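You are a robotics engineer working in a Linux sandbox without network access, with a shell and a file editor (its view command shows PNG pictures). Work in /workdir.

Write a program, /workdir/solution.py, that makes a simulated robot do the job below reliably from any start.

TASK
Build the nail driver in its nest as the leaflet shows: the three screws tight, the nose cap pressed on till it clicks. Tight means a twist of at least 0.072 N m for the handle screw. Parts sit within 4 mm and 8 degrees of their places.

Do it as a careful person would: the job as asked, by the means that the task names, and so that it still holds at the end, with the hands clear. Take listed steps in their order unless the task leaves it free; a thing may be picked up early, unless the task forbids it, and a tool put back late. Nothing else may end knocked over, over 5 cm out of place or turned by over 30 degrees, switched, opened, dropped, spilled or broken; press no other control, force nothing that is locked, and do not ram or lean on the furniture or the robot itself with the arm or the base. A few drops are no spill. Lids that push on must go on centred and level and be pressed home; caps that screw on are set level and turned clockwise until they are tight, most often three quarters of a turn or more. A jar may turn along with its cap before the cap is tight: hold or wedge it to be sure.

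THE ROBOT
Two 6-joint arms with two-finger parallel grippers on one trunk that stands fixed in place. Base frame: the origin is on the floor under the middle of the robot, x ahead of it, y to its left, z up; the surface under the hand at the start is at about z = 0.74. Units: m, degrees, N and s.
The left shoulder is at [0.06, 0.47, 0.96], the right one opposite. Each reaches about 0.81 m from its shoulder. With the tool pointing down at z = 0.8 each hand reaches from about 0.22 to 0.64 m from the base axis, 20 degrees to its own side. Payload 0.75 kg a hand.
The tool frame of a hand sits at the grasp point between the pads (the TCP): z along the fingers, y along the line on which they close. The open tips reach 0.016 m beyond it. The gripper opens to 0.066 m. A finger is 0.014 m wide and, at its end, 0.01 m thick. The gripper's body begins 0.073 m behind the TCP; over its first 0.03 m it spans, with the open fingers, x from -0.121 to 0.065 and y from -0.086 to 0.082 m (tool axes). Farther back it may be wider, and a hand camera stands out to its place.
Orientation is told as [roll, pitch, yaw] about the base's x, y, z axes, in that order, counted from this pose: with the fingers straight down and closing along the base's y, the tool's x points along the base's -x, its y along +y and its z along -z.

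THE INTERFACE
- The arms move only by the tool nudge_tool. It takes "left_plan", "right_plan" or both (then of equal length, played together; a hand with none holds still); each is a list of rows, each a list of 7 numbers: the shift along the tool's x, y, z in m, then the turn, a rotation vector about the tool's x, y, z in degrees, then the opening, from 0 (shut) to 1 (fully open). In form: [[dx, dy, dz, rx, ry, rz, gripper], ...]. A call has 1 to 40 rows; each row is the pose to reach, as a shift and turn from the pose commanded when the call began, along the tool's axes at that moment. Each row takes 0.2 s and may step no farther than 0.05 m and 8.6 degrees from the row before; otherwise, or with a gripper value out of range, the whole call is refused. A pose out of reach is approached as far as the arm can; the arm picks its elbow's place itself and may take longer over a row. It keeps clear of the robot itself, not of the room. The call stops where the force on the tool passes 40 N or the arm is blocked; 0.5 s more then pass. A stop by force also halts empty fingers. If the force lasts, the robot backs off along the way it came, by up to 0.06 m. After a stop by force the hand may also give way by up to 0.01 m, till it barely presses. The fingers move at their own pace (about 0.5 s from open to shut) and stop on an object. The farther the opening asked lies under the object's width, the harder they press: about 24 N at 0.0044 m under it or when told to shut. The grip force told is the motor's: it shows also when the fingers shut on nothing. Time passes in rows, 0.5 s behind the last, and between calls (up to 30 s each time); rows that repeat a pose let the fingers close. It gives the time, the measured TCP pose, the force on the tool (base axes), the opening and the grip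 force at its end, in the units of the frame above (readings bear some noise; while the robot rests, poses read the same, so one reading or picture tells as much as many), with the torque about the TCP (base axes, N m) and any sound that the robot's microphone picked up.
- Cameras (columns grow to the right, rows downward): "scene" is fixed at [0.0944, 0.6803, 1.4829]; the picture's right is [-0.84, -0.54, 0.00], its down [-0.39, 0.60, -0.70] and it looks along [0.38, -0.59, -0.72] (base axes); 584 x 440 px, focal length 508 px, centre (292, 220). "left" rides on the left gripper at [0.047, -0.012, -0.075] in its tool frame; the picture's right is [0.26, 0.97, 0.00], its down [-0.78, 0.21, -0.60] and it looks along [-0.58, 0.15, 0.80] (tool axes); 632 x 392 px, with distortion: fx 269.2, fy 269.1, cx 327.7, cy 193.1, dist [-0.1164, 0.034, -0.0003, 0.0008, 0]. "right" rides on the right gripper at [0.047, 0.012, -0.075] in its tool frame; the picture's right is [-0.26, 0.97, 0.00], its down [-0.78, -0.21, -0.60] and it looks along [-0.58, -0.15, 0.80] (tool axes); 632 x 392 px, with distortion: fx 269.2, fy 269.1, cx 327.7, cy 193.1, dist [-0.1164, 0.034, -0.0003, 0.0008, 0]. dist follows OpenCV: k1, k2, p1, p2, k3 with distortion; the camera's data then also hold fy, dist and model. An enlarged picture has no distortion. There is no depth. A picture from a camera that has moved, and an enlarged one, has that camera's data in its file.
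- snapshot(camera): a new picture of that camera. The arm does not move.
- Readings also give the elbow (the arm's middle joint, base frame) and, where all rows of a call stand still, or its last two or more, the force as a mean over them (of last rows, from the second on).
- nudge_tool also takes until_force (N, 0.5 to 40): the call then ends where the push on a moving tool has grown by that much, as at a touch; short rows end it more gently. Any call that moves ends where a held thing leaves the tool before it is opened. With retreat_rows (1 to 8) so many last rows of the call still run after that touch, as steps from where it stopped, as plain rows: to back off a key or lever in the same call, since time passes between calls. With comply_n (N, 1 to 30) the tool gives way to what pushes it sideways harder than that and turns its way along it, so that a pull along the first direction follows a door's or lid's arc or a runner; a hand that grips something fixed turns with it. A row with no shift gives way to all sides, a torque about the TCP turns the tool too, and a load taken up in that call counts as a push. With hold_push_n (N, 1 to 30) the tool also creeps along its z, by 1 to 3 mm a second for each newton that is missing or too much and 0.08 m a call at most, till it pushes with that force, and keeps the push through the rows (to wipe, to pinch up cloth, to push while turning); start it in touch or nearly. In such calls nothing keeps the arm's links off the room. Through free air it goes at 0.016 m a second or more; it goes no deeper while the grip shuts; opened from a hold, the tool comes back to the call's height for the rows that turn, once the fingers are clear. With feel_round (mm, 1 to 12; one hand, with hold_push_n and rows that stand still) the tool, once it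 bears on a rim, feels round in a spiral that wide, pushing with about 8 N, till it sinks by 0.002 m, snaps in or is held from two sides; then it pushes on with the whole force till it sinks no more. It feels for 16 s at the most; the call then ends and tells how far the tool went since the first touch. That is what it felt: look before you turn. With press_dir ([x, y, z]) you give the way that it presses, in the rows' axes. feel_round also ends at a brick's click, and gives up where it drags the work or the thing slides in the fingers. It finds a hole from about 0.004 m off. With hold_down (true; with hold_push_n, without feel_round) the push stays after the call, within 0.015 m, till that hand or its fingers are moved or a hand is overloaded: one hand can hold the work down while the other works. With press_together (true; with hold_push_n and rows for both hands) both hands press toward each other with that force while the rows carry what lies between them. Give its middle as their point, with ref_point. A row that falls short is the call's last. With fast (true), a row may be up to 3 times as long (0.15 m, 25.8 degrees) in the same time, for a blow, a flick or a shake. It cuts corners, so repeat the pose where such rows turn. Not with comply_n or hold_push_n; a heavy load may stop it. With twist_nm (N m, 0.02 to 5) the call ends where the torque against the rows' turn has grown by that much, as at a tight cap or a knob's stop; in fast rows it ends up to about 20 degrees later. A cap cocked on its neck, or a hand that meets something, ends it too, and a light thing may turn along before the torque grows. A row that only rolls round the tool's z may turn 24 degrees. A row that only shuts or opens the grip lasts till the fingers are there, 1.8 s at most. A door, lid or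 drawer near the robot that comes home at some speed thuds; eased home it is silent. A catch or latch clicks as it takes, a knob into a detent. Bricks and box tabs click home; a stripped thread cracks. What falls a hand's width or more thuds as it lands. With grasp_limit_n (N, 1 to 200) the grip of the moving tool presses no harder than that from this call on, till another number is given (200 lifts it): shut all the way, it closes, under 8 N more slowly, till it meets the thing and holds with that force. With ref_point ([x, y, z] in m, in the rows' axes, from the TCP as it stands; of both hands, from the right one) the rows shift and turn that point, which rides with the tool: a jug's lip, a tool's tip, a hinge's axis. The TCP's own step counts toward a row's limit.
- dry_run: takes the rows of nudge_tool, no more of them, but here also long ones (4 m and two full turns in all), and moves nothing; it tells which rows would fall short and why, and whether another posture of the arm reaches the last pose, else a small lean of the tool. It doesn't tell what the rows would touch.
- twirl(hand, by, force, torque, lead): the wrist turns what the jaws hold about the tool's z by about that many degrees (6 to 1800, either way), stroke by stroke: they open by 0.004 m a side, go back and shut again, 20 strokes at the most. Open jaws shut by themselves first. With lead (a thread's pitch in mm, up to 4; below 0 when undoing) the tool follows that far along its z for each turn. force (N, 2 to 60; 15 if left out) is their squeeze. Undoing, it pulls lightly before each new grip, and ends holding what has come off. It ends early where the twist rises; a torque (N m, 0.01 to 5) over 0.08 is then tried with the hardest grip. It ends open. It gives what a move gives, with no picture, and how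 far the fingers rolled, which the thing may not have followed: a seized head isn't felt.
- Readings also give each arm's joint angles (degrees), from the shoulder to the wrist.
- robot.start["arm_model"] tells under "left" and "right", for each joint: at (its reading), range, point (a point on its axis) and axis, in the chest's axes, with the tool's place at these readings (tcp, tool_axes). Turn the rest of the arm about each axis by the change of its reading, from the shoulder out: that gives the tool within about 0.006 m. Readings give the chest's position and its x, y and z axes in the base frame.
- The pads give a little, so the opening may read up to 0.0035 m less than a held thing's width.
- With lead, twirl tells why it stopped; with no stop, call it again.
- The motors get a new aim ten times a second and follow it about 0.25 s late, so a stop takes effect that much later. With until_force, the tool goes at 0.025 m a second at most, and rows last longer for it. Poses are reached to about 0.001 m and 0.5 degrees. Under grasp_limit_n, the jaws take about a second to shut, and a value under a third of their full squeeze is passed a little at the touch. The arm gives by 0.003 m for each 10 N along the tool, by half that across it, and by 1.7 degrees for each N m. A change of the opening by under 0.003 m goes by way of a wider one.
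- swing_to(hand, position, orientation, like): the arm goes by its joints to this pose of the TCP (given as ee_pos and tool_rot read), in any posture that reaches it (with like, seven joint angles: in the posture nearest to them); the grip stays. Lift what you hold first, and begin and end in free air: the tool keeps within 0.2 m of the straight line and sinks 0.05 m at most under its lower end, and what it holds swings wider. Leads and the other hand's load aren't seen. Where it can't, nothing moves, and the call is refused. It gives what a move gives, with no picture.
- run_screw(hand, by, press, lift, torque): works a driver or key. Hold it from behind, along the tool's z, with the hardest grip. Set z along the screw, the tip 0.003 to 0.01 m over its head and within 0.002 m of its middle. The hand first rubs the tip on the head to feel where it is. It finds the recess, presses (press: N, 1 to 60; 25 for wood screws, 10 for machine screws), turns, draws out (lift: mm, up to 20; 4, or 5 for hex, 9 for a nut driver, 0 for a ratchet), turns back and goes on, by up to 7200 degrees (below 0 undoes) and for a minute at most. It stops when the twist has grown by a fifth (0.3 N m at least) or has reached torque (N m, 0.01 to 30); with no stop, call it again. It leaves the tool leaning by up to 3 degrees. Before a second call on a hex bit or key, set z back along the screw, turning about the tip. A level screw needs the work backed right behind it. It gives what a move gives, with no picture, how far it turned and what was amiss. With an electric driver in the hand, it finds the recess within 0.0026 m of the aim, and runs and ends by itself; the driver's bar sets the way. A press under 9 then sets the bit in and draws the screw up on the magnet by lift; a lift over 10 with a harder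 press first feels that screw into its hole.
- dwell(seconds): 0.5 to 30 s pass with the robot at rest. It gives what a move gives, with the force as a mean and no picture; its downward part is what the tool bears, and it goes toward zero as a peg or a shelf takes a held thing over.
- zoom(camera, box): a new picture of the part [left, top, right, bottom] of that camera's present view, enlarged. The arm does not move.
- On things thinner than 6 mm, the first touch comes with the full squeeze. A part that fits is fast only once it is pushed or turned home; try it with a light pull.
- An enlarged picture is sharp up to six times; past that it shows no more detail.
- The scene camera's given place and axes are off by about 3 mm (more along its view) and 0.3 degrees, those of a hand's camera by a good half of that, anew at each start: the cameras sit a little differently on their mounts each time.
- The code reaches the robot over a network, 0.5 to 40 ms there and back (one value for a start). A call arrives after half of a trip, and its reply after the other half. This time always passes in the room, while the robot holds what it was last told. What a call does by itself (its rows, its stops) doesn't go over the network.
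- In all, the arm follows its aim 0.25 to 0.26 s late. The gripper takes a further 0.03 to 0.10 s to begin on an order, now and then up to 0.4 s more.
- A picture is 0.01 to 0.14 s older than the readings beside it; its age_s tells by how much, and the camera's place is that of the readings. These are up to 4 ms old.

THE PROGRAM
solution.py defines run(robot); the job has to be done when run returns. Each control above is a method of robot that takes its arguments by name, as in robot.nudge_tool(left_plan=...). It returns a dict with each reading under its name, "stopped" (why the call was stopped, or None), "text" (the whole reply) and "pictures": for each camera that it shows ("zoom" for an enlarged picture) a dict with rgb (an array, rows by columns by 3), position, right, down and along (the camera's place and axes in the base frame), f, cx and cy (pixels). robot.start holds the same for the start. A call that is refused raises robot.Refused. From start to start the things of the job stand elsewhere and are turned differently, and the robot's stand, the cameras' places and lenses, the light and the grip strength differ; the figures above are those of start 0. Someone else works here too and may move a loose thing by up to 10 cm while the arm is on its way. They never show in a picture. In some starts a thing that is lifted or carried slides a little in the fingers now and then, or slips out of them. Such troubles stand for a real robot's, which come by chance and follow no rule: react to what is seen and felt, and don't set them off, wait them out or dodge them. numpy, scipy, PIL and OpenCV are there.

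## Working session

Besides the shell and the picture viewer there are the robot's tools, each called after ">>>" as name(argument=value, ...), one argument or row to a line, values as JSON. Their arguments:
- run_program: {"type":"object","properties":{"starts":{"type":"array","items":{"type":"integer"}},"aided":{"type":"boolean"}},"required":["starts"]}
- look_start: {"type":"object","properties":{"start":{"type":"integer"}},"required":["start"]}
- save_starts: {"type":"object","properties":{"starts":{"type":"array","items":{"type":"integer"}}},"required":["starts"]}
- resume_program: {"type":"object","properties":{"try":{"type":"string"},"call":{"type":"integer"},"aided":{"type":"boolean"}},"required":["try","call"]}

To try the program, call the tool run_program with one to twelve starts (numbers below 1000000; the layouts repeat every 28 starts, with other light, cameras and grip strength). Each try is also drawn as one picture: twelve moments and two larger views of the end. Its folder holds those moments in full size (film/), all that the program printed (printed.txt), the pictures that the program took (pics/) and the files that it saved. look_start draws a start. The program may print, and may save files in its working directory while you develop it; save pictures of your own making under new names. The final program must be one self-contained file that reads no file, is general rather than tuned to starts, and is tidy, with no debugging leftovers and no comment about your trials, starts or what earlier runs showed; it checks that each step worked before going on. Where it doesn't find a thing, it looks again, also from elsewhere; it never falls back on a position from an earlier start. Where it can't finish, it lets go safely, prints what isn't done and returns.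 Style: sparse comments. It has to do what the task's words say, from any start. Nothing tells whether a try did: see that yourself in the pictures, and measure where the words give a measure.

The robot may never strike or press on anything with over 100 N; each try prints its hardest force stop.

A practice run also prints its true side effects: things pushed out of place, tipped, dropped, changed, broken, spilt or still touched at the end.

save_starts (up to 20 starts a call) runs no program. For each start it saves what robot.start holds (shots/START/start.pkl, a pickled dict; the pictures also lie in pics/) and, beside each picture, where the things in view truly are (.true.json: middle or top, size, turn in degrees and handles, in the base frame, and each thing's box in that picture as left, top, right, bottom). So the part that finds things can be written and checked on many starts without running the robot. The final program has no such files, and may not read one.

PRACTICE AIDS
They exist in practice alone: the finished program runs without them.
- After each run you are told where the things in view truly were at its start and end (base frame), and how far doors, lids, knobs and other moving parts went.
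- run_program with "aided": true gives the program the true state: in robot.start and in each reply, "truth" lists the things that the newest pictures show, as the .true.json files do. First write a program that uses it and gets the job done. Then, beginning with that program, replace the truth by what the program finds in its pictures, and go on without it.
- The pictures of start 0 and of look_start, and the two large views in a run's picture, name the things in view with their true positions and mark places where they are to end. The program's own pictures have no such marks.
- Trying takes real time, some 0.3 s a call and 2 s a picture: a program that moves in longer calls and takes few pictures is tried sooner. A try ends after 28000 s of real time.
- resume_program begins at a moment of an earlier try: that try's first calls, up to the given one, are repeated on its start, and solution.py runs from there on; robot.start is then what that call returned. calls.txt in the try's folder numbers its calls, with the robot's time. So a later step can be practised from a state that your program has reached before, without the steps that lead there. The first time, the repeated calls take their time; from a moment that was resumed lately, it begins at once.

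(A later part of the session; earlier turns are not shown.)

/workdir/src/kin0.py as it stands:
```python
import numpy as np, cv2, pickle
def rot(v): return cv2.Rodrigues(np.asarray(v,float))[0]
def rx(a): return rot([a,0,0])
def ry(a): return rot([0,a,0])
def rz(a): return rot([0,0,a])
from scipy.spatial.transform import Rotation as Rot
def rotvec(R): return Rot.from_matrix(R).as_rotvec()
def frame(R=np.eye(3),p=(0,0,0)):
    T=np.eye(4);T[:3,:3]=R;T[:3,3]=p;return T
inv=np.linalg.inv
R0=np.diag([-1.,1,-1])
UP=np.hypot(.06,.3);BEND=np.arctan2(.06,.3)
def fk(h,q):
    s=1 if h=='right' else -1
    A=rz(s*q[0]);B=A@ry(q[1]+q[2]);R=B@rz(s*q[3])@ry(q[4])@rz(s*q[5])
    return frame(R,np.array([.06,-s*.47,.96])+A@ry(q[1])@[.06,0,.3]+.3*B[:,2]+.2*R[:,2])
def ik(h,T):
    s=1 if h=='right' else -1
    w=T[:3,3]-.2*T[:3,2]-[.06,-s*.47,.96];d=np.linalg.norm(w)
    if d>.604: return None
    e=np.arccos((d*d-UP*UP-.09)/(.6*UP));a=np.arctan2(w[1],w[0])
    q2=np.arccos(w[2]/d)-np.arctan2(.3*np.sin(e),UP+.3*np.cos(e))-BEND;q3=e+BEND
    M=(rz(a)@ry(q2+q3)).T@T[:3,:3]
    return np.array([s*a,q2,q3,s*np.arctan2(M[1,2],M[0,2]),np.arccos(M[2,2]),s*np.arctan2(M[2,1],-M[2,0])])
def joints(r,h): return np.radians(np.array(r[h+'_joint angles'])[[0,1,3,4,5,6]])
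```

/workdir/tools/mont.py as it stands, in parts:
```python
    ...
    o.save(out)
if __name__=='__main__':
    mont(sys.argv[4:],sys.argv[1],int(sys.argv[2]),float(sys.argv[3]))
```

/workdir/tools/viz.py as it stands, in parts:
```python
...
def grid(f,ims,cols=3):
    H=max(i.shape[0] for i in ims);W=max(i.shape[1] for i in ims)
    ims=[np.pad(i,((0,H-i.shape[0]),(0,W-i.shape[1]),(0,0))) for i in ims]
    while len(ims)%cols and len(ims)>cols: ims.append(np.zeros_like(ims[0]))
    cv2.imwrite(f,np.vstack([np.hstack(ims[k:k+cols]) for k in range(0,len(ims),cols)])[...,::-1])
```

```bash
cd /workdir && cat > /tmp/b.py <<'E'
import sys; sys.path.insert(0,'/workdir/src')
from kin0 import *
np.set_printoptions(precision=2,suppress=True,linewidth=200)
for s,h in((0,'left'),(0,'right'),(6,'right')):
  H,log,views=pickle.load(open(f'runs/008_start{s}/log.pkl','rb'))
  L=[l for l in log if l[0]==h]
  sg=1 if h=='right' else -1
  for hyp in(0,1):
    C=frame(R0,[.3,-.3*sg,1.08]);I=C.copy();Rm=C[:3,:3];qc=[]
    for l in L:
        N=fk(h,l[2]);D=inv(I)@N;I=N
        A=Rm if hyp else C[:3,:3]
        C=frame(A@D[:3,:3]@A.T@C[:3,:3],C[:3,3]+A@D[:3,3]); Rm=fk(h,l[3])[:3,:3]
        k=ik(h,C);qc.append(k if k is not None else l[2])
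    e=np.degrees(np.array(qc)-[l[3] for l in L]);print(s,h,hyp,e.std(0))
    if s==0 and h=='right' and hyp==0:
        for l,a,dq in list(zip(L[1:],e[1:],np.degrees(np.diff([l[3] for l in L],axis=0))))[:30]: print(l[1],dq,a,l[4],l[5])
E
python3 /tmp/b.py
```

```text
0 left 0 [  9.06  16.03  11.93   7.6   13.21 112.19]
0 left 1 [0.92 2.3  3.3  2.76 3.76 2.77]
0 right 0 [ 6.1  11.   18.69 22.36 13.23 75.74]
big [  0.1  10.  -10.3   3.2  -3.3  19.1] [-0.28 -0.19 -1.32  0.23  0.1   0.13] [-13.8, -16.8, 1.9] [-0.24, 0.16, 0.25]
big [   3.9   10.4  -25.5  -37.3   10.1 -112.4] [ 0.2  -0.36 -1.07 -0.43  0.31 -0.28] [-18.6, -26.2, -2.1] [0.27, -0.09, 0.02]
big [  2.1  -5.1   3.4  22.1  13.  121.1] [-0.   -3.01  0.26  0.2   0.18  0.27] [17.4, 23.6, -0.2] [0.23, -0.28, 0.01]
small [-0.3  0.   1.   0.7 -0.3  0.9] [-0.23 -0.7   0.34  0.15 -0.1   0.04] [4.8, 6.9, 5.9] [-0.3, 0.1, 0.11]
small [-0.1  0.1  0.4 -0.9  1.2  0. ] [-0.08 -1.13  0.24 -0.22 -0.07  0.06] [-6.7, -8.0, -0.5] [0.34, -0.12, -0.06]
small [ 0.7  0.   0.   0.8 -1.2  0. ] [ 0.22 -1.17  0.08  0.18 -0.23 -0.03] [-1.4, -4.0, 1.1] [-0.33, 0.1, 0.05]
small [-0.9 -1.7 -2.5  0.1  0.1 -1.3] [-0.04 -3.16 -0.01 -0.   -0.3  -0.15] [-2.7, -3.7, -8.9] [0.11, 0.0, -0.06]
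small [-0.1 -1.   0.5 -0.9  0.4  1. ] [ 0.02 -2.62 -0.07 -0.2   0.6   0.27] [17.4, 26.6, 0.0] [0.31, -0.11, -0.05]
small [ 1.1  2.7  1.1  0.7  1.1 -1. ] [ 0.07 -1.05  1.1   0.22 -0.48 -0.06] [-0.4, -0.6, 4.0] [-0.06, -0.1, 0.04]
small [-0.1 -2.4 -1.   0.3 -0.3  0.9] [ 0.22 -2.87 -0.42 -0.06 -0.21  0.34] [7.2, 11.0, -3.8] [-0.19, 0.14, 0.07]
small [-1.   2.4  0.   0.  -1.2 -0.6] [ 0.03 -0.48 -0.41  0.09 -0.37 -0.34] [-12.0, -16.8, 0.4] [-0.27, 0.18, 0.04]
big [  9.2 -28.9  61.9  -7.2 -58.6 -15.5] [ 0.21 -2.56  0.69 -0.11 -0.74 -0.22] [7.4, 14.3, -3.3] [-0.04, 0.12, -0.1]
big [ 14.1  26.7 -54.  -12.   44.4  68.3] [ 0.05 -0.02 -1.52 -0.33  0.75  0.29] [-4.9, -26.0, -2.9] [0.26, 0.05, 0.04]
big [-14.3  -1.1  13.8  13.3 -25.9  28.6] [-0.18 -2.93  0.3   0.24 -0.37  0.46] [11.6, 23.2, -4.8] [-0.27, 0.09, 0.08]
big [ -18.3  -26.    33.8  -10.9  -14.5 -202.1] [-0.29 -2.23  0.2   0.19 -0.52 -0.69] [12.1, 12.9, -2.3] [-0.16, 0.3, -0.12]
small [ 0.3  0.3  0.  -0.7 -1.1  0.3] [-0.06  0.12 -0.89  0.21 -0.16 -0.17] [-7.3, -9.1, 2.0] [-0.2, 0.27, -0.03]
small [ 0.1 -3.1  1.1  0.1  0.3 -1.3] [-0.04 -2.04  0.42  0.22 -0.51 -0.45] [12.3, 11.2, -3.6] [0.17, -0.26, 0.03]
small [ 0.   2.7 -1.3  0.1  0.9 -0.4] [-0.07 -0.23 -0.78  0.03  0.12 -0.01] [-10.7, -12.0, -1.5] [0.24, -0.15, -0.03]
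small [-0.1 -1.8  1.2 -0.2  0.2  0.2] [-0.13 -2.26  0.38  0.33 -0.22 -0.12] [11.0, 12.2, -2.5] [0.08, -0.01, 0.02]
small [-1.  -0.3  0.2  1.5 -1.3  0.6] [-0.05 -2.19 -0.    0.05 -0.32  0.62] [8.7, 9.8, -3.8] [-0.23, 0.21, -0.01]
small [ 0.8  2.  -1.   0.   0.5  0.5] [ 0.13 -0.1  -1.27  0.08  0.59  0.12] [-8.3, -10.1, 1.1] [-0.02, 0.13, -0.02]
small [-0.9  0.3  1.  -1.  -0.6 -0.1] [ 0.02 -0.26  0.12 -0.3  -0.16  0.27] [2.9, 2.8, 6.7] [-0.15, 0.32, -0.05]
small [ 0.7  0.   0.2 -0.1 -0.2  0. ] [ 0.28 -0.46  0.05 -0.17  0.05  0.23] [2.2, 0.4, 4.3] [-0.11, 0.17, -0.06]
big [-2.7  0.9  2.3 13.3 -4.  16.8] [-0.07 -0.37  0.22  0.31 -0.33  0.27] [2.5, 2.8, 5.8] [-0.29, 0.2, 0.11]
big [ 19.6  33.9 -65.6   0.4  42.4 175.6] [ 0.22 -0.45 -0.96 -0.02  0.2   0.35] [-14.3, -29.7, -2.7] [0.25, -0.11, -0.05]
big [  -6.3  -16.    32.    -4.    -3.2 -123.8] [-0.17 -2.84  0.77 -0.05 -0.43 -0.53] [12.2, 18.7, -3.9] [0.3, -0.14, -0.08]
big [  8.6  -5.   13.  -15.  -10.   29.4] [ 0.21 -2.04  0.19 -0.48 -0.52  0.59] [9.0, 18.9, -3.3] [-0.26, 0.14, -0.02]
small [ 0.6  0.3  0.2 -0.1 -0.1  1. ] [ 0.23  0.21 -0.92  0.19  0.13  0.17] [-3.4, -7.0, 2.5] [-0.26, 0.0, 0.01]
small [ 0.  -2.5  0.9  0.4  0.6 -1.1] [ 0.17 -2.16  0.45 -0.13 -0.37 -0.05] [5.3, 11.6, -5.7] [0.27, -0.18, 0.03]
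small [ 0.1  2.8 -1.4 -1.1 -1.7  0. ] [-0.09  0.02 -0.28 -0.46  0.03  0.15] [-6.9, -16.0, 1.6] [0.03, -0.01, -0.05]
0 right 1 [1.15 3.85 7.04 3.15 7.1  2.45]
6 right 0 [nan nan nan nan nan nan]
6 right 1 [0.85 3.48 5.09 2.93 5.12 2.48]
numpy/linalg/_linalg.py:2792: RuntimeWarning: overflow encountered in dot
  sqnorm = x.dot(x)
/tmp/b.py:13: RuntimeWarning: overflow encountered in matmul
  C=frame(A@D[:3,:3]@A.T@C[:3,:3],C[:3,3]+A@D[:3,3]); Rm=fk(h,l[3])[:3,:3]
/tmp/b.py:13: RuntimeWarning: invalid value encountered in matmul
  C=frame(A@D[:3,:3]@A.T@C[:3,:3],C[:3,3]+A@D[:3,3]); Rm=fk(h,l[3])[:3,:3]
```

```bash
cd /workdir && cat > /tmp/b.py <<'E'
import sys; sys.path.insert(0,'/workdir/src')
from kin0 import *
np.set_printoptions(precision=2,suppress=True,linewidth=200)
def jac(h,q):
    T=fk(h,q);J=[]
    for j in range(6):
        d=np.zeros(6);d[j]=1e-5;U=fk(h,q+d);J.append(np.r_[U[:3,3]-T[:3,3],rotvec(U[:3,:3]@T[:3,:3].T)]/1e-5)
    return np.array(J).T
for s,h in((0,'left'),(0,'right'),(6,'right')):
    H,log,views=pickle.load(open(f'runs/008_start{s}/log.pkl','rb'))
    L=[l for l in log if l[0]==h];sg=1 if h=='right' else -1
    e=np.degrees([l[2]-l[3] for l in L]);dq=np.diff(np.degrees([l[3] for l in L]),axis=0,prepend=0)
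    tau=[];G=[]
    for l in L:
        q=l[3];J=jac(h,q);z=fk(h,q)[:3,2];F=np.array(l[4]);M=np.array(l[5])
        Jw=J[:3]-.2*np.cross(J[3:].T,z).T
        tau.append(-(Jw.T@F+J[3:].T@M))
        A=rz(sg*q[0]);B=A@ry(q[1]+q[2]);u=A@ry(q[1])@[.2,0,1]
        G.append([[np.cross(v,[0,0,-1])@J[3:,j] for v in(u,B[:,2],z,fk(h,q)[:3,0])] for j in range(6)])
    tau=np.array(tau);G=np.array(G)
    for j in range(6):
        g=[[],[0,1,2],[1,2],[2,3],[2,3],[3]][j]
        A=np.c_[np.ones(len(e)),tau[:,j],G[:,j][:,g]]
        c=np.linalg.lstsq(A,e[:,j],rcond=None)[0];r=e[:,j]-A@c
        m=abs(dq[:,j])>.25;ts=(tau[:,j]*np.sign(dq[:,j]))[m]
        print(s,h,j,c,'rms %.2f'%r.std(),'lag1 %.2f'%np.corrcoef(r[1:],r[:-1])[0,1],'signed tau',np.percentile(ts,[10,50,90]))
E
python3 /tmp/b.py
```

```text
0 left 0 [0.02 0.2 ] rms 0.21 lag1 0.43 signed tau [-0.18  0.23  0.5 ]
0 left 1 [-0.17  0.42 -0.82 -0.45  0.  ] rms 0.26 lag1 0.27 signed tau [1.79 3.14 3.66]
0 left 2 [ 0.64  0.21 -0.9   0.1 ] rms 0.51 lag1 0.39 signed tau [0.53 1.64 2.13]
0 left 3 [ 0.01  1.22 -0.58  0.13] rms 0.20 lag1 0.28 signed tau [0.06 0.11 0.15]
0 left 4 [ 0.11  0.57 -0.92  0.48] rms 0.37 lag1 0.29 signed tau [-0.06  0.39  0.44]
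0 left 5 [0.03 1.7  0.06] rms 0.37 lag1 0.25 signed tau [-0.05  0.03  0.11]
0 right 0 [-0.02  0.17] rms 0.15 lag1 0.10 signed tau [-0.12  0.2   0.59]
0 right 1 [-0.48  0.41 -0.93  0.09 -0.16] rms 0.34 lag1 0.15 signed tau [1.53 2.3  4.08]
0 right 2 [ 1.19  0.22 -1.64  0.3 ] rms 0.56 lag1 0.31 signed tau [-0.1   1.72  2.09]
0 right 3 [-0.    1.41 -0.54  0.11] rms 0.18 lag1 0.01 signed tau [0.03 0.09 0.12]
0 right 4 [ 0.13  0.24 -1.08  0.3 ] rms 0.35 lag1 -0.06 signed tau [-0.02  0.29  0.34]
0 right 5 [0.   3.39 0.32] rms 0.27 lag1 0.00 signed tau [-0.01  0.03  0.1 ]
6 right 0 [-0.04  0.3 ] rms 0.12 lag1 0.03 signed tau [-0.    0.24  0.5 ]
6 right 1 [ 0.21  0.4  -0.7  -1.03 -0.48] rms 0.20 lag1 0.03 signed tau [1.9  2.61 4.15]
6 right 2 [-0.4   0.22  0.23  1.09] rms 0.29 lag1 0.11 signed tau [0.52 1.57 2.04]
6 right 3 [ 0.05  1.54 -0.64  0.11] rms 0.19 lag1 0.00 signed tau [0.01 0.08 0.12]
6 right 4 [-0.07  0.59 -0.92  0.  ] rms 0.22 lag1 -0.15 signed tau [0.09 0.35 0.41]
6 right 5 [0.04 3.19 0.02] rms 0.27 lag1 -0.16 signed tau [-0.01  0.04  0.09]
```

```bash
cd /workdir && cat >> /tmp/b.py <<'E'
am,log=pickle.load(open('runs/007_start0/log.pkl','rb'))
for h in('left','right'):
    L=[(h,t,ik(h,frame(c[1],c[0])),joints(r,h),r[h+'_ft_force'],r[h+'_moment']) for hh,t,c,r in log if hh==h and t.startswith('lin')]
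    e=np.degrees([l[2]-l[3] for l in L]);tau=[]
    for l in L:
        q=l[3];J=jac(h,q);z=fk(h,q)[:3,2];F=np.array(l[4]);M=np.array(l[5])
        Jw=J[:3]-.2*np.cross(J[3:].T,z).T
        tau.append(-(Jw.T@F+J[3:].T@M))
    tau=np.array(tau)
    for j in range(6):
        A=np.c_[np.ones(len(e)),tau[:,j]];c=np.linalg.lstsq(A,e[:,j],rcond=None)[0];r=e[:,j]-A@c
        print(h,j,c,'rms %.2f'%r.std(),e[:,j].std())
    if h=='right':
        for l,a,t in list(zip(L,e,tau))[:30]: print(np.degrees(l[3]),a,t)
E
python3 /tmp/b.py | tail -42
```

```text
left 0 [0.02 0.2 ] rms 0.11 0.13493435004210116
left 1 [-1.43  0.39] rms 0.19 0.9467463034015521
left 2 [-0.14  0.28] rms 0.33 0.46753717730757244
left 3 [-0.    0.04] rms 0.01 0.010152910775842674
left 4 [-0.01  0.56] rms 0.17 0.27992866549990825
left 5 [0.18 3.85] rms 0.10 0.16343647914649193
right 0 [0.03 0.22] rms 0.10 0.13232805184534438
right 1 [-1.33  0.38] rms 0.21 0.9600264270781906
right 2 [-0.44  0.33] rms 0.33 0.5608249129692302
right 3 [-0.08  0.26] rms 0.03 0.0318518434404597
right 4 [0.21 0.64] rms 0.16 0.2613452579765265
right 5 [0.12 4.05] rms 0.11 0.18881766937837918
[50.5 52.2 48.5  0.1 80.3 50.4] [ 0.12 -0.3  -1.22 -0.1   0.52  0.22] [ 0.21  2.32 -1.68 -0.05  0.36  0.02]
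[50.5 52.5 48.2  0.1 80.4 50.4] [ 0.02 -0.35 -1.39 -0.1   0.64  0.12] [-0.28  2.1  -1.71 -0.06  0.35 -0.02]
[50.5 53.  47.2  0.1 80.9 50.4] [-0.07 -0.61 -0.86 -0.1   0.37  0.03] [ 0.04  2.65 -1.44 -0.01  0.32  0.02]
[50.5 53.1 47.   0.1 81.1 50.4] [-0.16 -0.46 -1.13 -0.1   0.4  -0.06] [-0.5   1.52 -1.9  -0.05  0.31  0.01]
[50.4 53.3 46.3  0.1 81.4 50.4] [-0.15 -0.41 -0.92 -0.1   0.33 -0.15] [ 0.13  2.04 -1.74  0.    0.35 -0.04]
[50.3 53.8 45.5  0.1 81.7 50.3] [-0.15 -0.65 -0.61 -0.1   0.27 -0.15] [-0.57  2.27 -1.5  -0.04  0.32 -0.04]
[50.2 53.9 45.3  0.1 81.8 50.2] [-0.14 -0.49 -0.91 -0.1   0.41 -0.14] [-0.63  2.41 -1.51 -0.06  0.32 -0.05]
[50.1 54.4 44.5  0.1 82.2 50.1] [-0.13 -0.73 -0.62 -0.1   0.25 -0.13] [-0.55  2.26 -1.49 -0.05  0.33 -0.05]
[50.  54.4 44.4  0.1 82.3 50. ] [-0.12 -0.46 -1.04 -0.1   0.41 -0.12] [-0.06  2.58 -1.37 -0.03  0.35 -0.05]
[50.  54.4 44.4  0.1 82.3 50. ] [-0.03 -0.73 -0.52 -0.1   0.15 -0.03] [-0.13  1.43  0.63 -0.02 -0.23 -0.03]
[50.  54.5 44.4  0.1 82.3 50. ] [ 0.06 -1.09 -0.01 -0.1  -0.09  0.06] [-0.3   1.15  0.45 -0.05 -0.25 -0.08]
[50.  54.5 44.6  0.1 82.1 50. ] [ 0.15 -1.35  0.29 -0.1  -0.13  0.15] [ 0.66  0.39  1.3  -0.07 -0.33 -0.02]
[50.  54.4 45.2  0.1 81.9 50. ] [ 0.25 -1.51  0.18 -0.1  -0.17  0.25] [ 0.21 -0.39  1.32 -0.04 -0.34  0.  ]
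[50.1 54.4 45.7  0.1 81.6 50. ] [ 0.24 -1.76  0.17 -0.1  -0.1   0.34] [ 0.35 -1.13  1.15 -0.02 -0.34  0.03]
[50.2 54.4 46.   0.1 81.4 50.1] [ 0.23 -2.01  0.34 -0.1  -0.13  0.33] [ 0.06 -1.27  1.37 -0.06 -0.35  0.06]
[50.3 54.4 46.4  0.1 81.2 50.2] [ 0.22 -2.25  0.41 -0.1  -0.16  0.32] [ 0.54 -1.94  1.14 -0.04 -0.36  0.02]
[50.4 54.4 46.7  0.1 81.1 50.2] [ 0.22 -2.5   0.58 -0.1  -0.28  0.42] [ 0.64 -1.59  1.49 -0.05 -0.34  0.03]
[50.5 54.4 47.7  0.1 80.6 50.4] [ 0.21 -2.73  0.04 -0.1  -0.    0.31] [-0.47 -3.56  0.83 -0.04 -0.32  0.03]
[50.6 54.1 48.6  0.1 80.2 50.4] [ 0.2  -2.67 -0.41 -0.1   0.18  0.4 ] [-0.13 -3.42  1.31 -0.05 -0.31  0.03]
[50.7 54.  48.9  0.1 80.1 50.5] [ 0.2  -2.8  -0.27 -0.1   0.07  0.4 ] [ 0.1  -3.94  1.16 -0.02 -0.33  0.01]
[50.8 53.6 49.5  0.1 79.7 50.7] [ 0.19 -2.63 -0.43 -0.1   0.26  0.29] [ 0.16 -4.58  0.81 -0.03 -0.31  0.06]
[50.9 53.3 50.1  0.1 79.4 50.8] [ 0.19 -2.56 -0.6  -0.1   0.35  0.29] [ 0.82 -4.34  0.88 -0.03 -0.35  0.03]
[51.  53.3 50.2  0.1 79.4 50.8] [ 0.18 -2.78 -0.27 -0.1   0.15  0.38] [ 0.41 -3.54 -0.57  0.01  0.17  0.03]
[51.  53.3 50.3  0.1 79.3 50.9] [ 0.28 -3.    0.05 -0.1   0.05  0.38] [ 0.39 -4.52  0.89 -0.06 -0.35  0.02]
[51.2 53.  50.8  0.1 79.2 51.1] [ 0.17 -2.92 -0.03 -0.1  -0.05  0.27] [ 0.06 -4.23  0.96 -0.01 -0.35  0.02]
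[51.2 52.9 50.9  0.1 79.1 51.1] [ 0.27 -3.03  0.28 -0.1  -0.15  0.37] [ 0.82 -3.93  1.19 -0.01 -0.33  0.06]
[51.3 52.5 51.8  0.1 78.6 51.2] [ 0.26 -2.85 -0.21 -0.1   0.16  0.36] [ 0.13 -4.11  1.17  0.02 -0.31  0.05]
[51.3 52.5 51.8  0.1 78.6 51.2] [ 0.17 -2.63 -0.62 -0.1   0.35  0.27] [ 0.26 -3.52  1.33 -0.01 -0.36  0.05]
[51.3 52.5 51.5  0.1 78.9 51.2] [-0.02 -2.2  -1.15 -0.1   0.45  0.08] [ 0.07 -2.89 -2.38 -0.05  0.33 -0.01]
[51.2 52.5 50.6  0.1 79.3 51.2] [-0.11 -1.76 -1.1  -0.1   0.45 -0.11] [-0.25 -1.18 -2.08 -0.05  0.31 -0.04]
```

```bash
cd /workdir && cat > /tmp/t.py <<'E'
def run(robot):
    np.set_printoptions(precision=2,suppress=True,linewidth=200)
    h='right'
    robot.swing_to(hand=h,position=[0.42,-0.03,0.87],orientation=[0,0,0])
    def show(t,r):
        q=joints(r,h)
        print(t,np.degrees(q),r[h+'_ft_force'],r[h+'_moment'],(np.array(r[h+'_ee_pos'])-fk(h,q)[:3,3])*1e3,r['time'])
    for k in range(3): show('dwell',robot.dwell(seconds=2))
    for name,row in(('zero',[0,0,0,0,0,0,1]),('0.02',[0.00002,0,0,0,0,0,1]),('0.2',[0,0,0.0002,0,0,0,1]),('0.6',[0,0,0.0006,0,0,0,1]),('rot',[0,0,0,0,0,0.05,1])):
        for k in range(7):
            show(name,robot.nudge_tool(right_plan=[[v*(-1)**k for v in row[:6]]+[1]]))
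    for k in range(6):
        show('swing',robot.swing_to(hand=h,position=[0.42,-0.03,0.87+0.0002*k],orientation=[0,0,0]))
E
cat src/kin0.py /tmp/t.py > solution.py
```

```text
(no output)
```

>>> run_program(
  starts=[0],
  aided=true,
)

```text
start 0: the program ran to its end; ended at 39 s after 45 calls; force stops 0; side effects: none; picture: runs/009_start0/film.png
truly, at the start (base frame, m): pegged handle half middle [0.316, 0.263, 0.751], turned -130.0 degrees; collared nail tube middle [0.56, -0.085, 0.762], turned -8.0 degrees; brass ram middle [0.507, -0.036, 0.757], turned -8.0 degrees; ram spring middle [0.497, -0.11, 0.757], turned -8.0 degrees; nylon buffer middle [0.489, -0.165, 0.759], turned -8.0 degrees; release button middle [0.537, 0.087, 0.747], turned 162.0 degrees; button spring middle [0.483, -0.209, 0.752], turned -8.0 degrees; drilled handle half middle [0.528, 0.281, 0.749], turned -180.0 degrees; handle screw middle [0.321, 0.12, 0.76], turned -27.0 degrees; handle screw middle [0.284, 0.105, 0.754], turned -112.0 degrees; handle screw middle [0.372, -0.152, 0.754], turned -112.0 degrees; chrome nose cap middle [0.543, -0.209, 0.759], turned -8.0 degrees; electric cross screwdriver middle [0.44, -0.35, 0.899], turned -94.0 degrees; screw stand middle [0.312, -0.235, 0.751], turned -90.0 degrees; cross screwdriver middle [0.53, -0.355, 0.837], turned -94.0 degrees; works board middle [0.528, -0.119, 0.749], turned -98.0 degrees
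truly, at the end (base frame, m): pegged handle half middle [0.316, 0.263, 0.751], turned -130.0 degrees; collared nail tube middle [0.56, -0.085, 0.762], turned -8.0 degrees; brass ram middle [0.507, -0.036, 0.757], turned -8.0 degrees; ram spring middle [0.497, -0.11, 0.757], turned -8.0 degrees; release button middle [0.537, 0.087, 0.747], turned 162.0 degrees; drilled handle half middle [0.528, 0.281, 0.749], turned -180.0 degrees; handle screw middle [0.321, 0.12, 0.76], turned -27.0 degrees; handle screw middle [0.284, 0.105, 0.754], turned -112.0 degrees; handle screw middle [0.372, -0.152, 0.754], turned -112.0 degrees; works board middle [0.528, -0.119, 0.749], turned -98.0 degrees; screw stand middle [0.312, -0.235, 0.751], turned -90.0 degrees; screwdriver block middle [0.486, -0.353, 0.775], turned -94.0 degrees; cross screwdriver middle [0.53, -0.355, 0.837], turned -94.0 degrees; leaflet middle [0.767, -0.027, 0.873], turned -91.0 degrees
.7 51.3 46.5  0.1 83.1 50.7] [-19.4, -23.6, -2.3] [0.26, -0.26, 0.01] [-0.55 -0.2   0.94] 21.3
0.2 [50.7 51.3 46.4  0.1 83.1 50.7] [-18.4, -23.3, -0.9] [0.25, -0.26, 0.02] [-0.72 -0.43  0.53] 22.0
0.2 [50.7 51.3 46.4  0.1 83.1 50.7] [-17.6, -21.4, -1.9] [0.18, -0.21, 0.01] [-0.62 -0.33  0.63] 22.7
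0.2 [50.7 51.3 46.3  0.1 83.1 50.7] [-17.1, -19.9, -1.8] [0.18, -0.21, -0.05] [-0.18  0.15  0.01] 23.4
0.2 [50.7 51.4 46.3  0.1 83.1 50.7] [-15.7, -18.9, -2.2] [0.21, -0.21, 0.0] [0.03 0.28 1.1 ] 24.2
0.6 [50.7 51.4 46.3  0.1 83.1 50.7] [-15.3, -18.7, -0.6] [0.17, -0.23, 0.0] [0.03 0.38 1.1 ] 24.9
0.6 [50.7 51.4 46.3  0.1 83.1 50.7] [3.0, 3.4, 2.1] [-0.17, 0.1, -0.04] [0.03 0.38 1.1 ] 25.6
0.6 [50.7 51.4 46.3  0.1 83.  50.7] [6.9, 9.3, 4.2] [-0.31, 0.18, 0.0] [-0.09  0.31  0.91] 26.3
0.6 [50.7 51.4 46.3  0.1 83.  50.7] [4.9, 7.5, 2.7] [-0.11, 0.08, -0.03] [-0.09  0.21  0.71] 27.1
0.6 [50.7 51.4 46.5  0.1 82.9 50.7] [8.3, 10.3, 4.5] [-0.29, 0.18, -0.06] [-0.68  0.69  1.74] 27.8
0.6 [50.7 51.4 46.5  0.1 82.9 50.7] [6.2, 8.6, 3.4] [-0.1, 0.03, -0.04] [-0.78  0.59  1.44] 28.5
0.6 [50.7 51.4 46.5  0.1 82.9 50.7] [5.9, 8.0, 2.8] [-0.09, 0.0, -0.03] [-0.78  0.39  1.24] 29.2
rot [50.7 51.4 46.5  0.1 82.9 50.7] [-2.3, -2.3, 1.9] [-0.08, 0.0, -0.04] [ 0.02 -0.71  0.84] 29.9
rot [50.7 51.4 46.5  0.1 82.9 50.6] [-4.3, -5.3, 0.9] [0.09, -0.12, -0.01] [ 0.02 -0.81  0.74] 30.7
rot [50.7 51.4 46.8  0.1 82.7 50.6] [9.2, 11.1, 4.0] [-0.27, 0.16, -0.04] [ 0.88 -0.37  0.19] 31.4
rot [50.7 51.4 46.8  0.1 82.7 50.6] [-3.7, -5.6, -0.1] [0.12, -0.11, -0.03] [ 0.78 -0.47 -0.01] 32.1
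rot [50.7 51.4 46.8  0.1 82.7 50.6] [-4.3, -4.3, 1.7] [0.09, -0.11, -0.01] [ 0.78 -0.47 -0.01] 32.8
rot [50.7 51.4 46.8  0.1 82.7 50.6] [-3.6, -4.7, 0.3] [0.06, -0.13, -0.05] [ 0.78 -0.47 -0.11] 33.5
rot [50.7 51.4 46.8  0.1 82.7 50.6] [-3.4, -4.1, -0.1] [0.09, -0.11, -0.02] [ 0.78 -0.47 -0.11] 34.3
swing [50.7 51.4 46.8  0.1 82.7 50.6] [-4.1, -5.7, -0.4] [0.26, -0.22, 0.01] [ 0.78 -0.47 -0.11] 35.0
swing [50.7 51.4 46.8  0.1 82.8 50.6] [-5.4, -5.8, -0.6] [0.24, -0.19, -0.03] [ 1.   -0.2  -0.21] 35.7
swing [50.7 51.5 46.8  0.1 82.9 50.6] [-6.3, -8.0, -0.7] [0.22, -0.26, -0.01] [ 1.03 -0.09  0.86] 36.4
swing [50.7 51.5 46.7  0.1 83.  50.6] [-15.7, -18.3, -2.6] [0.24, -0.2, -0.04] [ 0.19 -0.34  0.95] 37.2
swing [50.7 51.5 46.7  0.1 83.  50.6] [-13.6, -16.6, -2.8] [0.21, -0.19, -0.01] [ 0.29 -0.34  1.05] 37.9
swing [50.7 51.5 46.7  0.1 83.  50.6] [-9.6, -12.5, -1.5] [0.22, -0.17, -0.02] [ 0.39 -0.24  1.25] 38.6
```

```bash
cd /workdir && head -20 runs/009_start0/printed.txt
```

```text
dwell [50.8 51.  47.   0.1 83.1 50.7] [-17.0, -21.3, -1.5] [-0.17, 0.07, -0.05] [1.01 0.   0.85] 4.0
dwell [50.7 51.1 46.9  0.1 83.1 50.7] [-13.5, -18.0, -0.5] [-0.18, 0.05, -0.01] [0.49 0.83 1.52] 6.5
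dwell [50.7 51.1 46.8  0.1 83.1 50.7] [-12.6, -14.1, -0.2] [-0.13, 0.03, -0.04] [ 0.33  0.31 -0.29] 9.1
zero [50.7 51.1 46.7  0.1 83.1 50.7] [-11.9, -13.6, 0.5] [-0.13, 0.02, -0.01] [ 0.16  0.08 -0.8 ] 9.8
zero [50.7 51.1 46.7  0.1 83.1 50.7] [-10.6, -12.3, -0.5] [-0.11, 0.05, -0.05] [ 0.16  0.08 -0.8 ] 10.5
zero [50.7 51.1 46.7  0.1 83.1 50.7] [-10.6, -12.8, 0.8] [-0.11, -0.01, 0.0] [ 0.26  0.18 -0.8 ] 11.2
zero [50.7 51.2 46.7  0.1 83.1 50.7] [-9.9, -10.9, 1.2] [-0.11, 0.03, -0.01] [0.37 0.31 0.08] 11.9
zero [50.7 51.2 46.7  0.1 83.1 50.7] [-9.1, -10.7, 0.6] [-0.12, 0.02, -0.03] [0.47 0.41 0.08] 12.7
zero [50.7 51.2 46.6  0.1 83.1 50.7] [-8.7, -11.5, 0.8] [-0.09, 0.03, 0.0] [ 0.2   0.09 -0.43] 13.4
zero [50.7 51.2 46.6  0.1 83.1 50.7] [-8.6, -10.4, 1.0] [-0.11, -0.01, -0.03] [ 0.3   0.09 -0.43] 14.1
0.02 [50.7 51.2 46.6  0.1 83.1 50.7] [-7.9, -8.8, 1.0] [-0.1, -0.01, 0.01] [ 0.3   0.09 -0.53] 14.8
0.02 [50.7 51.2 46.6  0.1 83.1 50.7] [-7.6, -9.4, 0.8] [-0.12, 0.01, -0.07] [ 0.4   0.19 -0.53] 15.5
0.02 [50.7 51.2 46.6  0.1 83.1 50.7] [-7.4, -8.2, 0.9] [-0.13, -0.01, -0.02] [ 0.4   0.19 -0.63] 16.3
0.02 [50.7 51.2 46.6  0.1 83.1 50.7] [-5.6, -9.0, 1.2] [-0.09, -0.05, -0.02] [ 0.4   0.19 -0.63] 17.0
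0.02 [50.7 51.2 46.6  0.1 83.1 50.7] [-7.4, -8.8, 1.3] [-0.13, 0.01, -0.02] [ 0.4   0.19 -0.73] 17.7
0.02 [50.7 51.2 46.6  0.1 83.1 50.7] [-5.8, -7.9, 1.0] [-0.1, -0.01, -0.03] [-0.5  -0.21  0.57] 18.4
0.02 [50.7 51.3 46.5  0.1 83.1 50.7] [-6.4, -7.8, 1.7] [-0.08, 0.02, -0.02] [-0.65 -0.3   0.94] 19.1
0.2 [50.7 51.3 46.5  0.1 83.1 50.7] [-6.3, -8.4, 1.7] [-0.11, 0.01, -0.01] [-0.65 -0.3   0.94] 19.9
0.2 [50.7 51.3 46.5  0.1 83.1 50.7] [-5.8, -6.5, 1.2] [-0.06, 0.0, 0.0] [-0.65 -0.3   0.84] 20.6
0.2 [50.7 51.3 46.5  0.1 83.1 50.7] [-19.4, -23.6, -2.3] [0.26, -0.26, 0.01] [-0.55 -0.2   0.94] 21.3
```

```bash
cd /workdir
cat > src/a_geom.py <<'E'
"""Builds the nail driver in its nest, guided by the hand cameras."""
import itertools

import cv2
import numpy as np
from scipy.spatial import ConvexHull
from scipy.spatial.transform import Rotation

MM = 0.001
DEG = np.pi / 180
TABLE = 0.74
PLATE = 0.006
X, Y, Z = np.eye(3)
inv = np.linalg.inv
norm = np.linalg.norm


class Failed(Exception):
    """A step did not work."""


# ---------------------------------------------------------------- geometry

def rot(v):
    return cv2.Rodrigues(np.asarray(v, float))[0]


def rotvec(R):
    return Rotation.from_matrix(R).as_rotvec()


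def frame(R=np.eye(3), p=(0, 0, 0)):
    T = np.eye(4)
    T[:3, :3], T[:3, 3] = R, p
    return T


def shift(x=0.0, y=0.0, z=0.0):
    """A shift given in mm."""
    return frame(p=np.array([x, y, z]) * MM)


def turn(axis, degrees):
    return frame(rot(np.asarray(axis) * degrees * DEG))


def flat(x, y, z, yaw):
    return frame(rot(Z * yaw), (x, y, z))


def twist(d):
    return frame(rot(d[3:]), d[:3])


def untwist(T):
    return np.r_[T[:3, 3], rotvec(T[:3, :3])]


def apply(T, P):
    return np.asarray(P) @ T[:3, :3].T + T[:3, 3]


def unit(v):
    return v / (norm(v, axis=-1, keepdims=True) + 1e-12)


def heading(T):
    return np.arctan2(T[1, 0], T[0, 0])


def angle(a, b):
    return np.arccos(np.clip(unit(a) @ unit(b), -1, 1)) / DEG


def spread(move, tilt):
    """Covariance of a pose from its deviations in mm and degrees."""
    return np.diag(np.r_[np.ones(3) * move * MM, np.ones(3) * tilt * DEG] ** 2 + 1e-14)


def carried(T, cov):
    """The covariance of a pose's error, as felt in a frame T that rides with it."""
    R, A = T[:3, :3].T, np.zeros((6, 6))
    A[:3, :3] = A[3:, 3:] = R
    A[:3, 3:] = R @ np.cross(np.eye(3), T[:3, 3]).T
    return A @ cov @ A.T

E
cat > src/b_shape.py <<'E'

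# ---------------------------------------------------------------- shapes (in mm)

# How a thing's edge shows: weights on log RGB that fall on going outward. ANY: any contrast.
ANY, LIGHT, DARK = (0, 0, 0), (.3, .5, .2), (-.3, -.5, -.2)
GREY, GOLD, RED, GREEN = (-1.5, 0, 1.5), (.6, .4, -1), (1, -.7, -.3), (-1, 1, 0)


class Solid:
    """A convex body."""

    def __init__(self, corners, look=None):
        self.corners = np.asarray(corners, float) * MM
        self.planes = np.unique(ConvexHull(self.corners).equations.round(7), axis=0)
        self.look = look

    def hides(self, eye, P, margin):
        normals, offsets = self.planes[:, :3], self.planes[:, 3] - margin
        start, slope = normals @ eye + offsets, (P - eye) @ normals.T
        t = -start / np.where(abs(slope) < 1e-12, 1e-12, slope)
        enter = np.where(slope < 0, t, 0).max(axis=1)
        return enter < np.minimum(np.where(slope >= 0, t, 1).min(axis=1), 1)

    def distance(self, P):
        return (P @ self.planes[:, :3].T + self.planes[:, 3]).max(axis=-1)


class Rim:
    """An edge line; it runs anticlockwise round its face, seen from outside."""

    def __init__(self, points, facing=Z, look=ANY, closed=True):
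        points = np.asarray(points, float) * MM
        self.points = np.vstack([points, points[:1]]) if closed else points
        self.facing, self.look = np.asarray(facing, float), look


class Shape:
    def __init__(self, solids=(), rims=()):
        self.solids, self.rims = list(solids), list(rims)
        self.corners = np.vstack([s.corners for s in self.solids] + [r.points for r in self.rims])

    def hides(self, eye, P, margin):
        return np.any([s.hides(eye, P, margin) for s in self.solids], axis=0)

    def edges(self, T, step):
        """Visible edge points, their directions and looks, with the shape at T before a camera."""
        eye = inv(T)[:3, 3]
        lines = [(r.points, r.look) for r in self.rims if (eye - r.points[0]) @ r.facing > 0]
        for s in self.solids:
            seen = apply(T, s.corners)
            if s.look and seen[:, 2].min() > 0.01:
                ring = cv2.convexHull(np.float32(seen[:, :2] / seen[:, 2:]), clockwise=True,
                                      returnPoints=False)[:, 0]
                lines.append((s.corners[np.r_[ring, ring[0]]], s.look))
        rows = [np.zeros((0, 9))]
        for line, look in lines:
            parts = np.diff(line, axis=0)
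            ends = np.cumsum(norm(parts, axis=1))
            at = np.arange(step / 2, ends[-1], step)
            k = np.searchsorted(ends, at)
            along = unit(parts[k])
            rows.append(np.c_[line[k + 1] - along * (ends[k] - at)[:, None], along, np.tile(look, (len(k), 1))])
        rows = np.vstack(rows)
        return rows[~self.hides(eye, rows[:, :3], -0.2 * MM)] if self.solids else rows


def circle(centre, radius, axis=Z, n=24):
    a = np.arange(n)[:, None] * 2 * np.pi / n
    u = unit(np.cross(axis, (0.6, 0.8, 0.01)))
    return np.asarray(centre) + radius * (np.cos(a) * u + np.sin(a) * np.cross(axis, u))


def lathe(profile, look=None, axis=X, at=(0, 0, 0)):
    return Solid(np.vstack([circle(at + s * axis, r, axis) for s, r in profile]), look)


def block(xs, ys, zs, look=None):
    return Solid(list(itertools.product(xs, ys, zs)), look)


def level(points, z):
    return np.c_[points, np.full(len(points), z)]


def rounded(corners):
    """An outline from (x, y, corner radius) rows."""
    corners, out = np.array(corners, float), []
    for before, (*at, r), after in zip(np.roll(corners, 1, 0), corners, np.roll(corners, -1, 0)):
        u, v = unit(before[:2] - at), unit(after[:2] - at)
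        for a in np.linspace(0, np.pi / 2, 6 if r else 1):
            out.append(at + r * (u * (1 - np.sin(a)) + v * (1 - np.cos(a))))
    return np.array(out)

E
cat > src/c_view.py <<'E'

# ---------------------------------------------------------------- pictures

class View:
    """An undistorted picture, the camera's believed pose and what is known to block its sight."""

    def __init__(self, picture, pose, blockers=()):
        self.rgb = np.ascontiguousarray(picture['rgb'])
        self.log = np.log(cv2.GaussianBlur(self.rgb.astype(np.float32), (0, 0), 0.7) + 10)
        self.f, self.centre = picture['f'], np.array([picture['cx'], picture['cy']]) - 0.5
        self.size = np.array(self.rgb.shape[1::-1])
        self.pose = pose
        self.blockers = [(shape, inv(pose) @ T) for shape, T in blockers]

    def pixels(self, P):
        """Pixels of points given in the camera's frame."""
        return self.centre + self.f * P[..., :2] / np.maximum(P[..., 2:], 1e-3)

    def project(self, P):
        return self.pixels(apply(inv(self.pose), P))

    def on_level(self, pixel, z):
        ray = np.r_[(pixel - self.centre) / self.f, 1] @ self.pose[:3, :3].T
        return self.pose[:3, 3] + ray * (z - self.pose[2, 3]) / ray[2]

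    def sample(self, pixels):
        pixels = np.float32(pixels)
        return cv2.remap(self.log, pixels[..., 0], pixels[..., 1], cv2.INTER_LINEAR, borderMode=cv2.BORDER_REPLICATE)

    def free(self, P, margin=0.7 * MM):
        """Which points of the camera's frame are in the picture and not blocked."""
        uv = self.pixels(P)
        ok = (P[:, 2] > 0.02) & (uv > 2).all(axis=1) & (uv < self.size - 3).all(axis=1)
        for shape, T in self.blockers:
            back = inv(T)
            ok &= ~shape.hides(back[:3, 3], apply(back, P), margin)
        return ok

    def edges(self, shape, T, gap=5):
        """Edge points of the shape at T (camera's frame), their pixels, outward normals and looks."""
        depth = np.clip(apply(T, shape.corners)[:, 2].mean(), 0.07, 3)
        rows = shape.edges(T, gap * depth / self.f)
        rows = rows[self.free(apply(T, rows[:, :3]))]
        uv = self.pixels(apply(T, rows[:, :3]))
        along = unit(self.pixels(apply(T, rows[:, :3] + 1e-4 * rows[:, 3:6])) - uv)
        return rows[:, :3], uv, np.c_[-along[:, 1], along[:, 0]], rows[:, 6:]

    def strength(self, uv, normals, looks, offsets):
        """How well an edge shows at each offset along each normal."""
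        at = uv[:, None] + offsets[..., None] * normals[:, None]
        fall = self.sample(at - normals[:, None]) - self.sample(at + normals[:, None])
        return np.where(looks.any(axis=1)[:, None], np.einsum('nkc,nc->nk', fall, looks), 0.5 * norm(fall, axis=2))

    def fit(self, shape, pose, cov, reach=8, start=None):
        """Fits the shape's edges, with `pose` and `cov` as the prior.

        Gives the pose, its covariance and the share of the edges that were found.
        """
        prior, weight = inv(self.pose) @ pose, inv(cov)
        T = prior if start is None else inv(self.pose) @ start
        for wide in np.geomspace(reach, 2.5, 6):
            P, uv, normals, looks = self.edges(shape, T)
            if len(P) < 8:
                return pose, cov, 0.0
            offsets = np.arange(-np.ceil(wide) - 1, np.ceil(wide) + 1.1, 0.5)
            s = self.strength(uv, normals, looks, offsets)
            before, peak, after = s[:, :-2], s[:, 1:-1], s[:, 2:]
            merit = np.sqrt(np.maximum(peak, 0)) * (peak >= before) * (peak > after)
            pick = np.arange(len(P)), np.argmax(merit * np.exp(-(offsets[1:-1] / wide) ** 2), axis=1)
            bend = np.maximum(2 * peak[pick] - before[pick] - after[pick], 1e-6)
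            found = offsets[1:-1][pick[1]] + np.clip(0.25 * (after[pick] - before[pick]) / bend, -.5, .5)
            trust = np.clip((merit[pick] ** 2 - 0.02) / 0.08, 0, 1)
            goal = uv + found[:, None] * normals
            for _ in range(4):
                seen = apply(T, P)
                miss = np.sum((goal - self.pixels(seen)) * normals, axis=1)
                slope = np.c_[normals, -np.sum(normals * seen[:, :2], axis=1) / seen[:, 2]] * self.f / seen[:, 2:]
                slope = slope @ T[:3, :3]
                J = np.c_[slope, np.cross(P, slope)]
                w = trust / (1 + (miss / (0.3 * wide)) ** 2) ** 2 / max(2.0, len(P) / 60)
                info = weight + J.T @ (w[:, None] * J)
                T = T @ twist(np.linalg.solve(info, J.T @ (w * miss) - weight @ untwist(inv(prior) @ T)))
        return self.pose @ T, inv(info), float(np.mean(trust * (abs(miss) < 1.3)))

    def search(self, shape, poses, reach):
        """Slides each pose across the picture by up to `reach` pixels: (score, pose), best first."""
        blur = max(1.0, reach / 25)
        small = cv2.resize(self.log, None, fx=1 / blur, fy=1 / blur, interpolation=cv2.INTER_AREA)
        n = int(reach / blur)
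        pad = ((n + 1, n + 1), (n + 1, n + 1), (0, 0))
        slopes = np.stack([np.pad(g, pad) for g in np.gradient(cv2.GaussianBlur(small, (0, 0), 0.8))[1::-1]], 2)
        results = []
        for pose in poses:
            T = inv(self.pose) @ pose
            _, uv, normals, looks = self.edges(shape, T, 3 * blur)
            score = np.zeros((2 * n + 1, 2 * n + 1))
            for (u, v), normal, look in zip(np.int32((uv + 0.5) / blur) + 1, normals, looks):
                fall = -np.float32(normal) @ slopes[v:v + 2 * n + 1, u:u + 2 * n + 1]
                score += np.tanh((fall @ np.float32(look) if look.any() else 0.5 * norm(fall, axis=2)) / 0.04)
            v, u = np.unravel_index(np.argmax(score), score.shape)
            middle = apply(T, shape.corners).mean(axis=0)
            T[:2, 3] += np.array([u - n, v - n]) * blur * middle[2] / self.f
            results.append((score.max() / (len(uv) + 10), self.pose @ T))
        return sorted(results, key=lambda r: -r[0])

E
cat > /tmp/c.py <<'E'
import sys,time; sys.path.insert(0,'/workdir/tools'); sys.path.insert(0,'/workdir/src')
import kin0,pickle
from viz import save,grid
for f in('a_geom','b_shape','c_view'): exec(open(f'/workdir/src/{f}.py').read())
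np.set_printoptions(precision=2,suppress=True,linewidth=200)
PINS=[(-5.4,0),(30,25.4),(120,25.4),(155.4,14.5),(155.4,-14.5),(85,-25.4),(2.6,-85.5),(45.4,-85.5)]
NEST=Shape([block((-16.6,201.4),(-121.5,34.5),(-6,0),GREY)]+[lathe([(0,5),(9,5),(14,2.5)],DARK,Z,np.r_[p,0]) for p in PINS])
def draw(v,shape,pose,col=(0,255,0),im=None,gain=1.6):
    im=np.clip(v.rgb*gain,0,255).astype(np.uint8) if im is None else im
    _,uv,n,_=v.edges(shape,inv(v.pose)@pose,3)
    for p in uv: im[int(round(p[1])),int(round(p[0]))]=col
    return im
def campose(p): return frame(Rotation.from_matrix(np.array([p['right'],p['down'],p['along']]).T).as_matrix(),p['position'])
if __name__=='__main__':
  H,log,views=pickle.load(open('runs/008_start6/log.pkl','rb'))
  N=flat(*H,-np.pi/2);ims=[]
  for h,q,qc,pic,p,r in views[::8]:
    t=time.time()
    v=View(pic,campose(pic))
    res=v.search(NEST,[N@shift(90,-40)@turn(Z,a)@shift(-90,40) for a in(-6,-3,0,3,6)],60)
    T,cov,g=v.fit(NEST,N,carried(inv(v.pose)@N,spread(15,5)),12,res[0][1])
    print(h,res[0][0],g,untwist(inv(N)@T)/np.r_[[MM]*3,[DEG]*3],time.time()-t)
    ims.append(draw(v,NEST,T,im=draw(v,NEST,N,(255,0,0))))
  grid('/tmp/m.png',ims)
E
python3 /tmp/c.py
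```

```text
left 0.6634865013143882 0.6384850489896733 [ 6.62  6.82 -5.04  0.05  0.01 -3.81] 0.484935998916626
left 0.7268930880238981 0.638499342420566 [10.12  6.37 -1.45 -1.28  0.73 -3.69] 0.20775651931762695
left 0.6158147284030622 0.5186973425082803 [ 2.85 -0.86 -0.72  1.84  0.85 -4.05] 0.24769306182861328
right 0.8650548684915217 0.789922091790608 [-4.66 11.41  7.1   3.94 -0.37  0.5 ] 0.24831032752990723
right 0.8387669544009602 0.8364550943691206 [-3.61  7.08 -1.14  3.77 -1.18  1.49] 0.1660003662109375
right 0.6736687381315161 0.6675307898799334 [  1.24  -1.61 -22.51   3.05  -2.5    0.95] 0.21469402313232422
```

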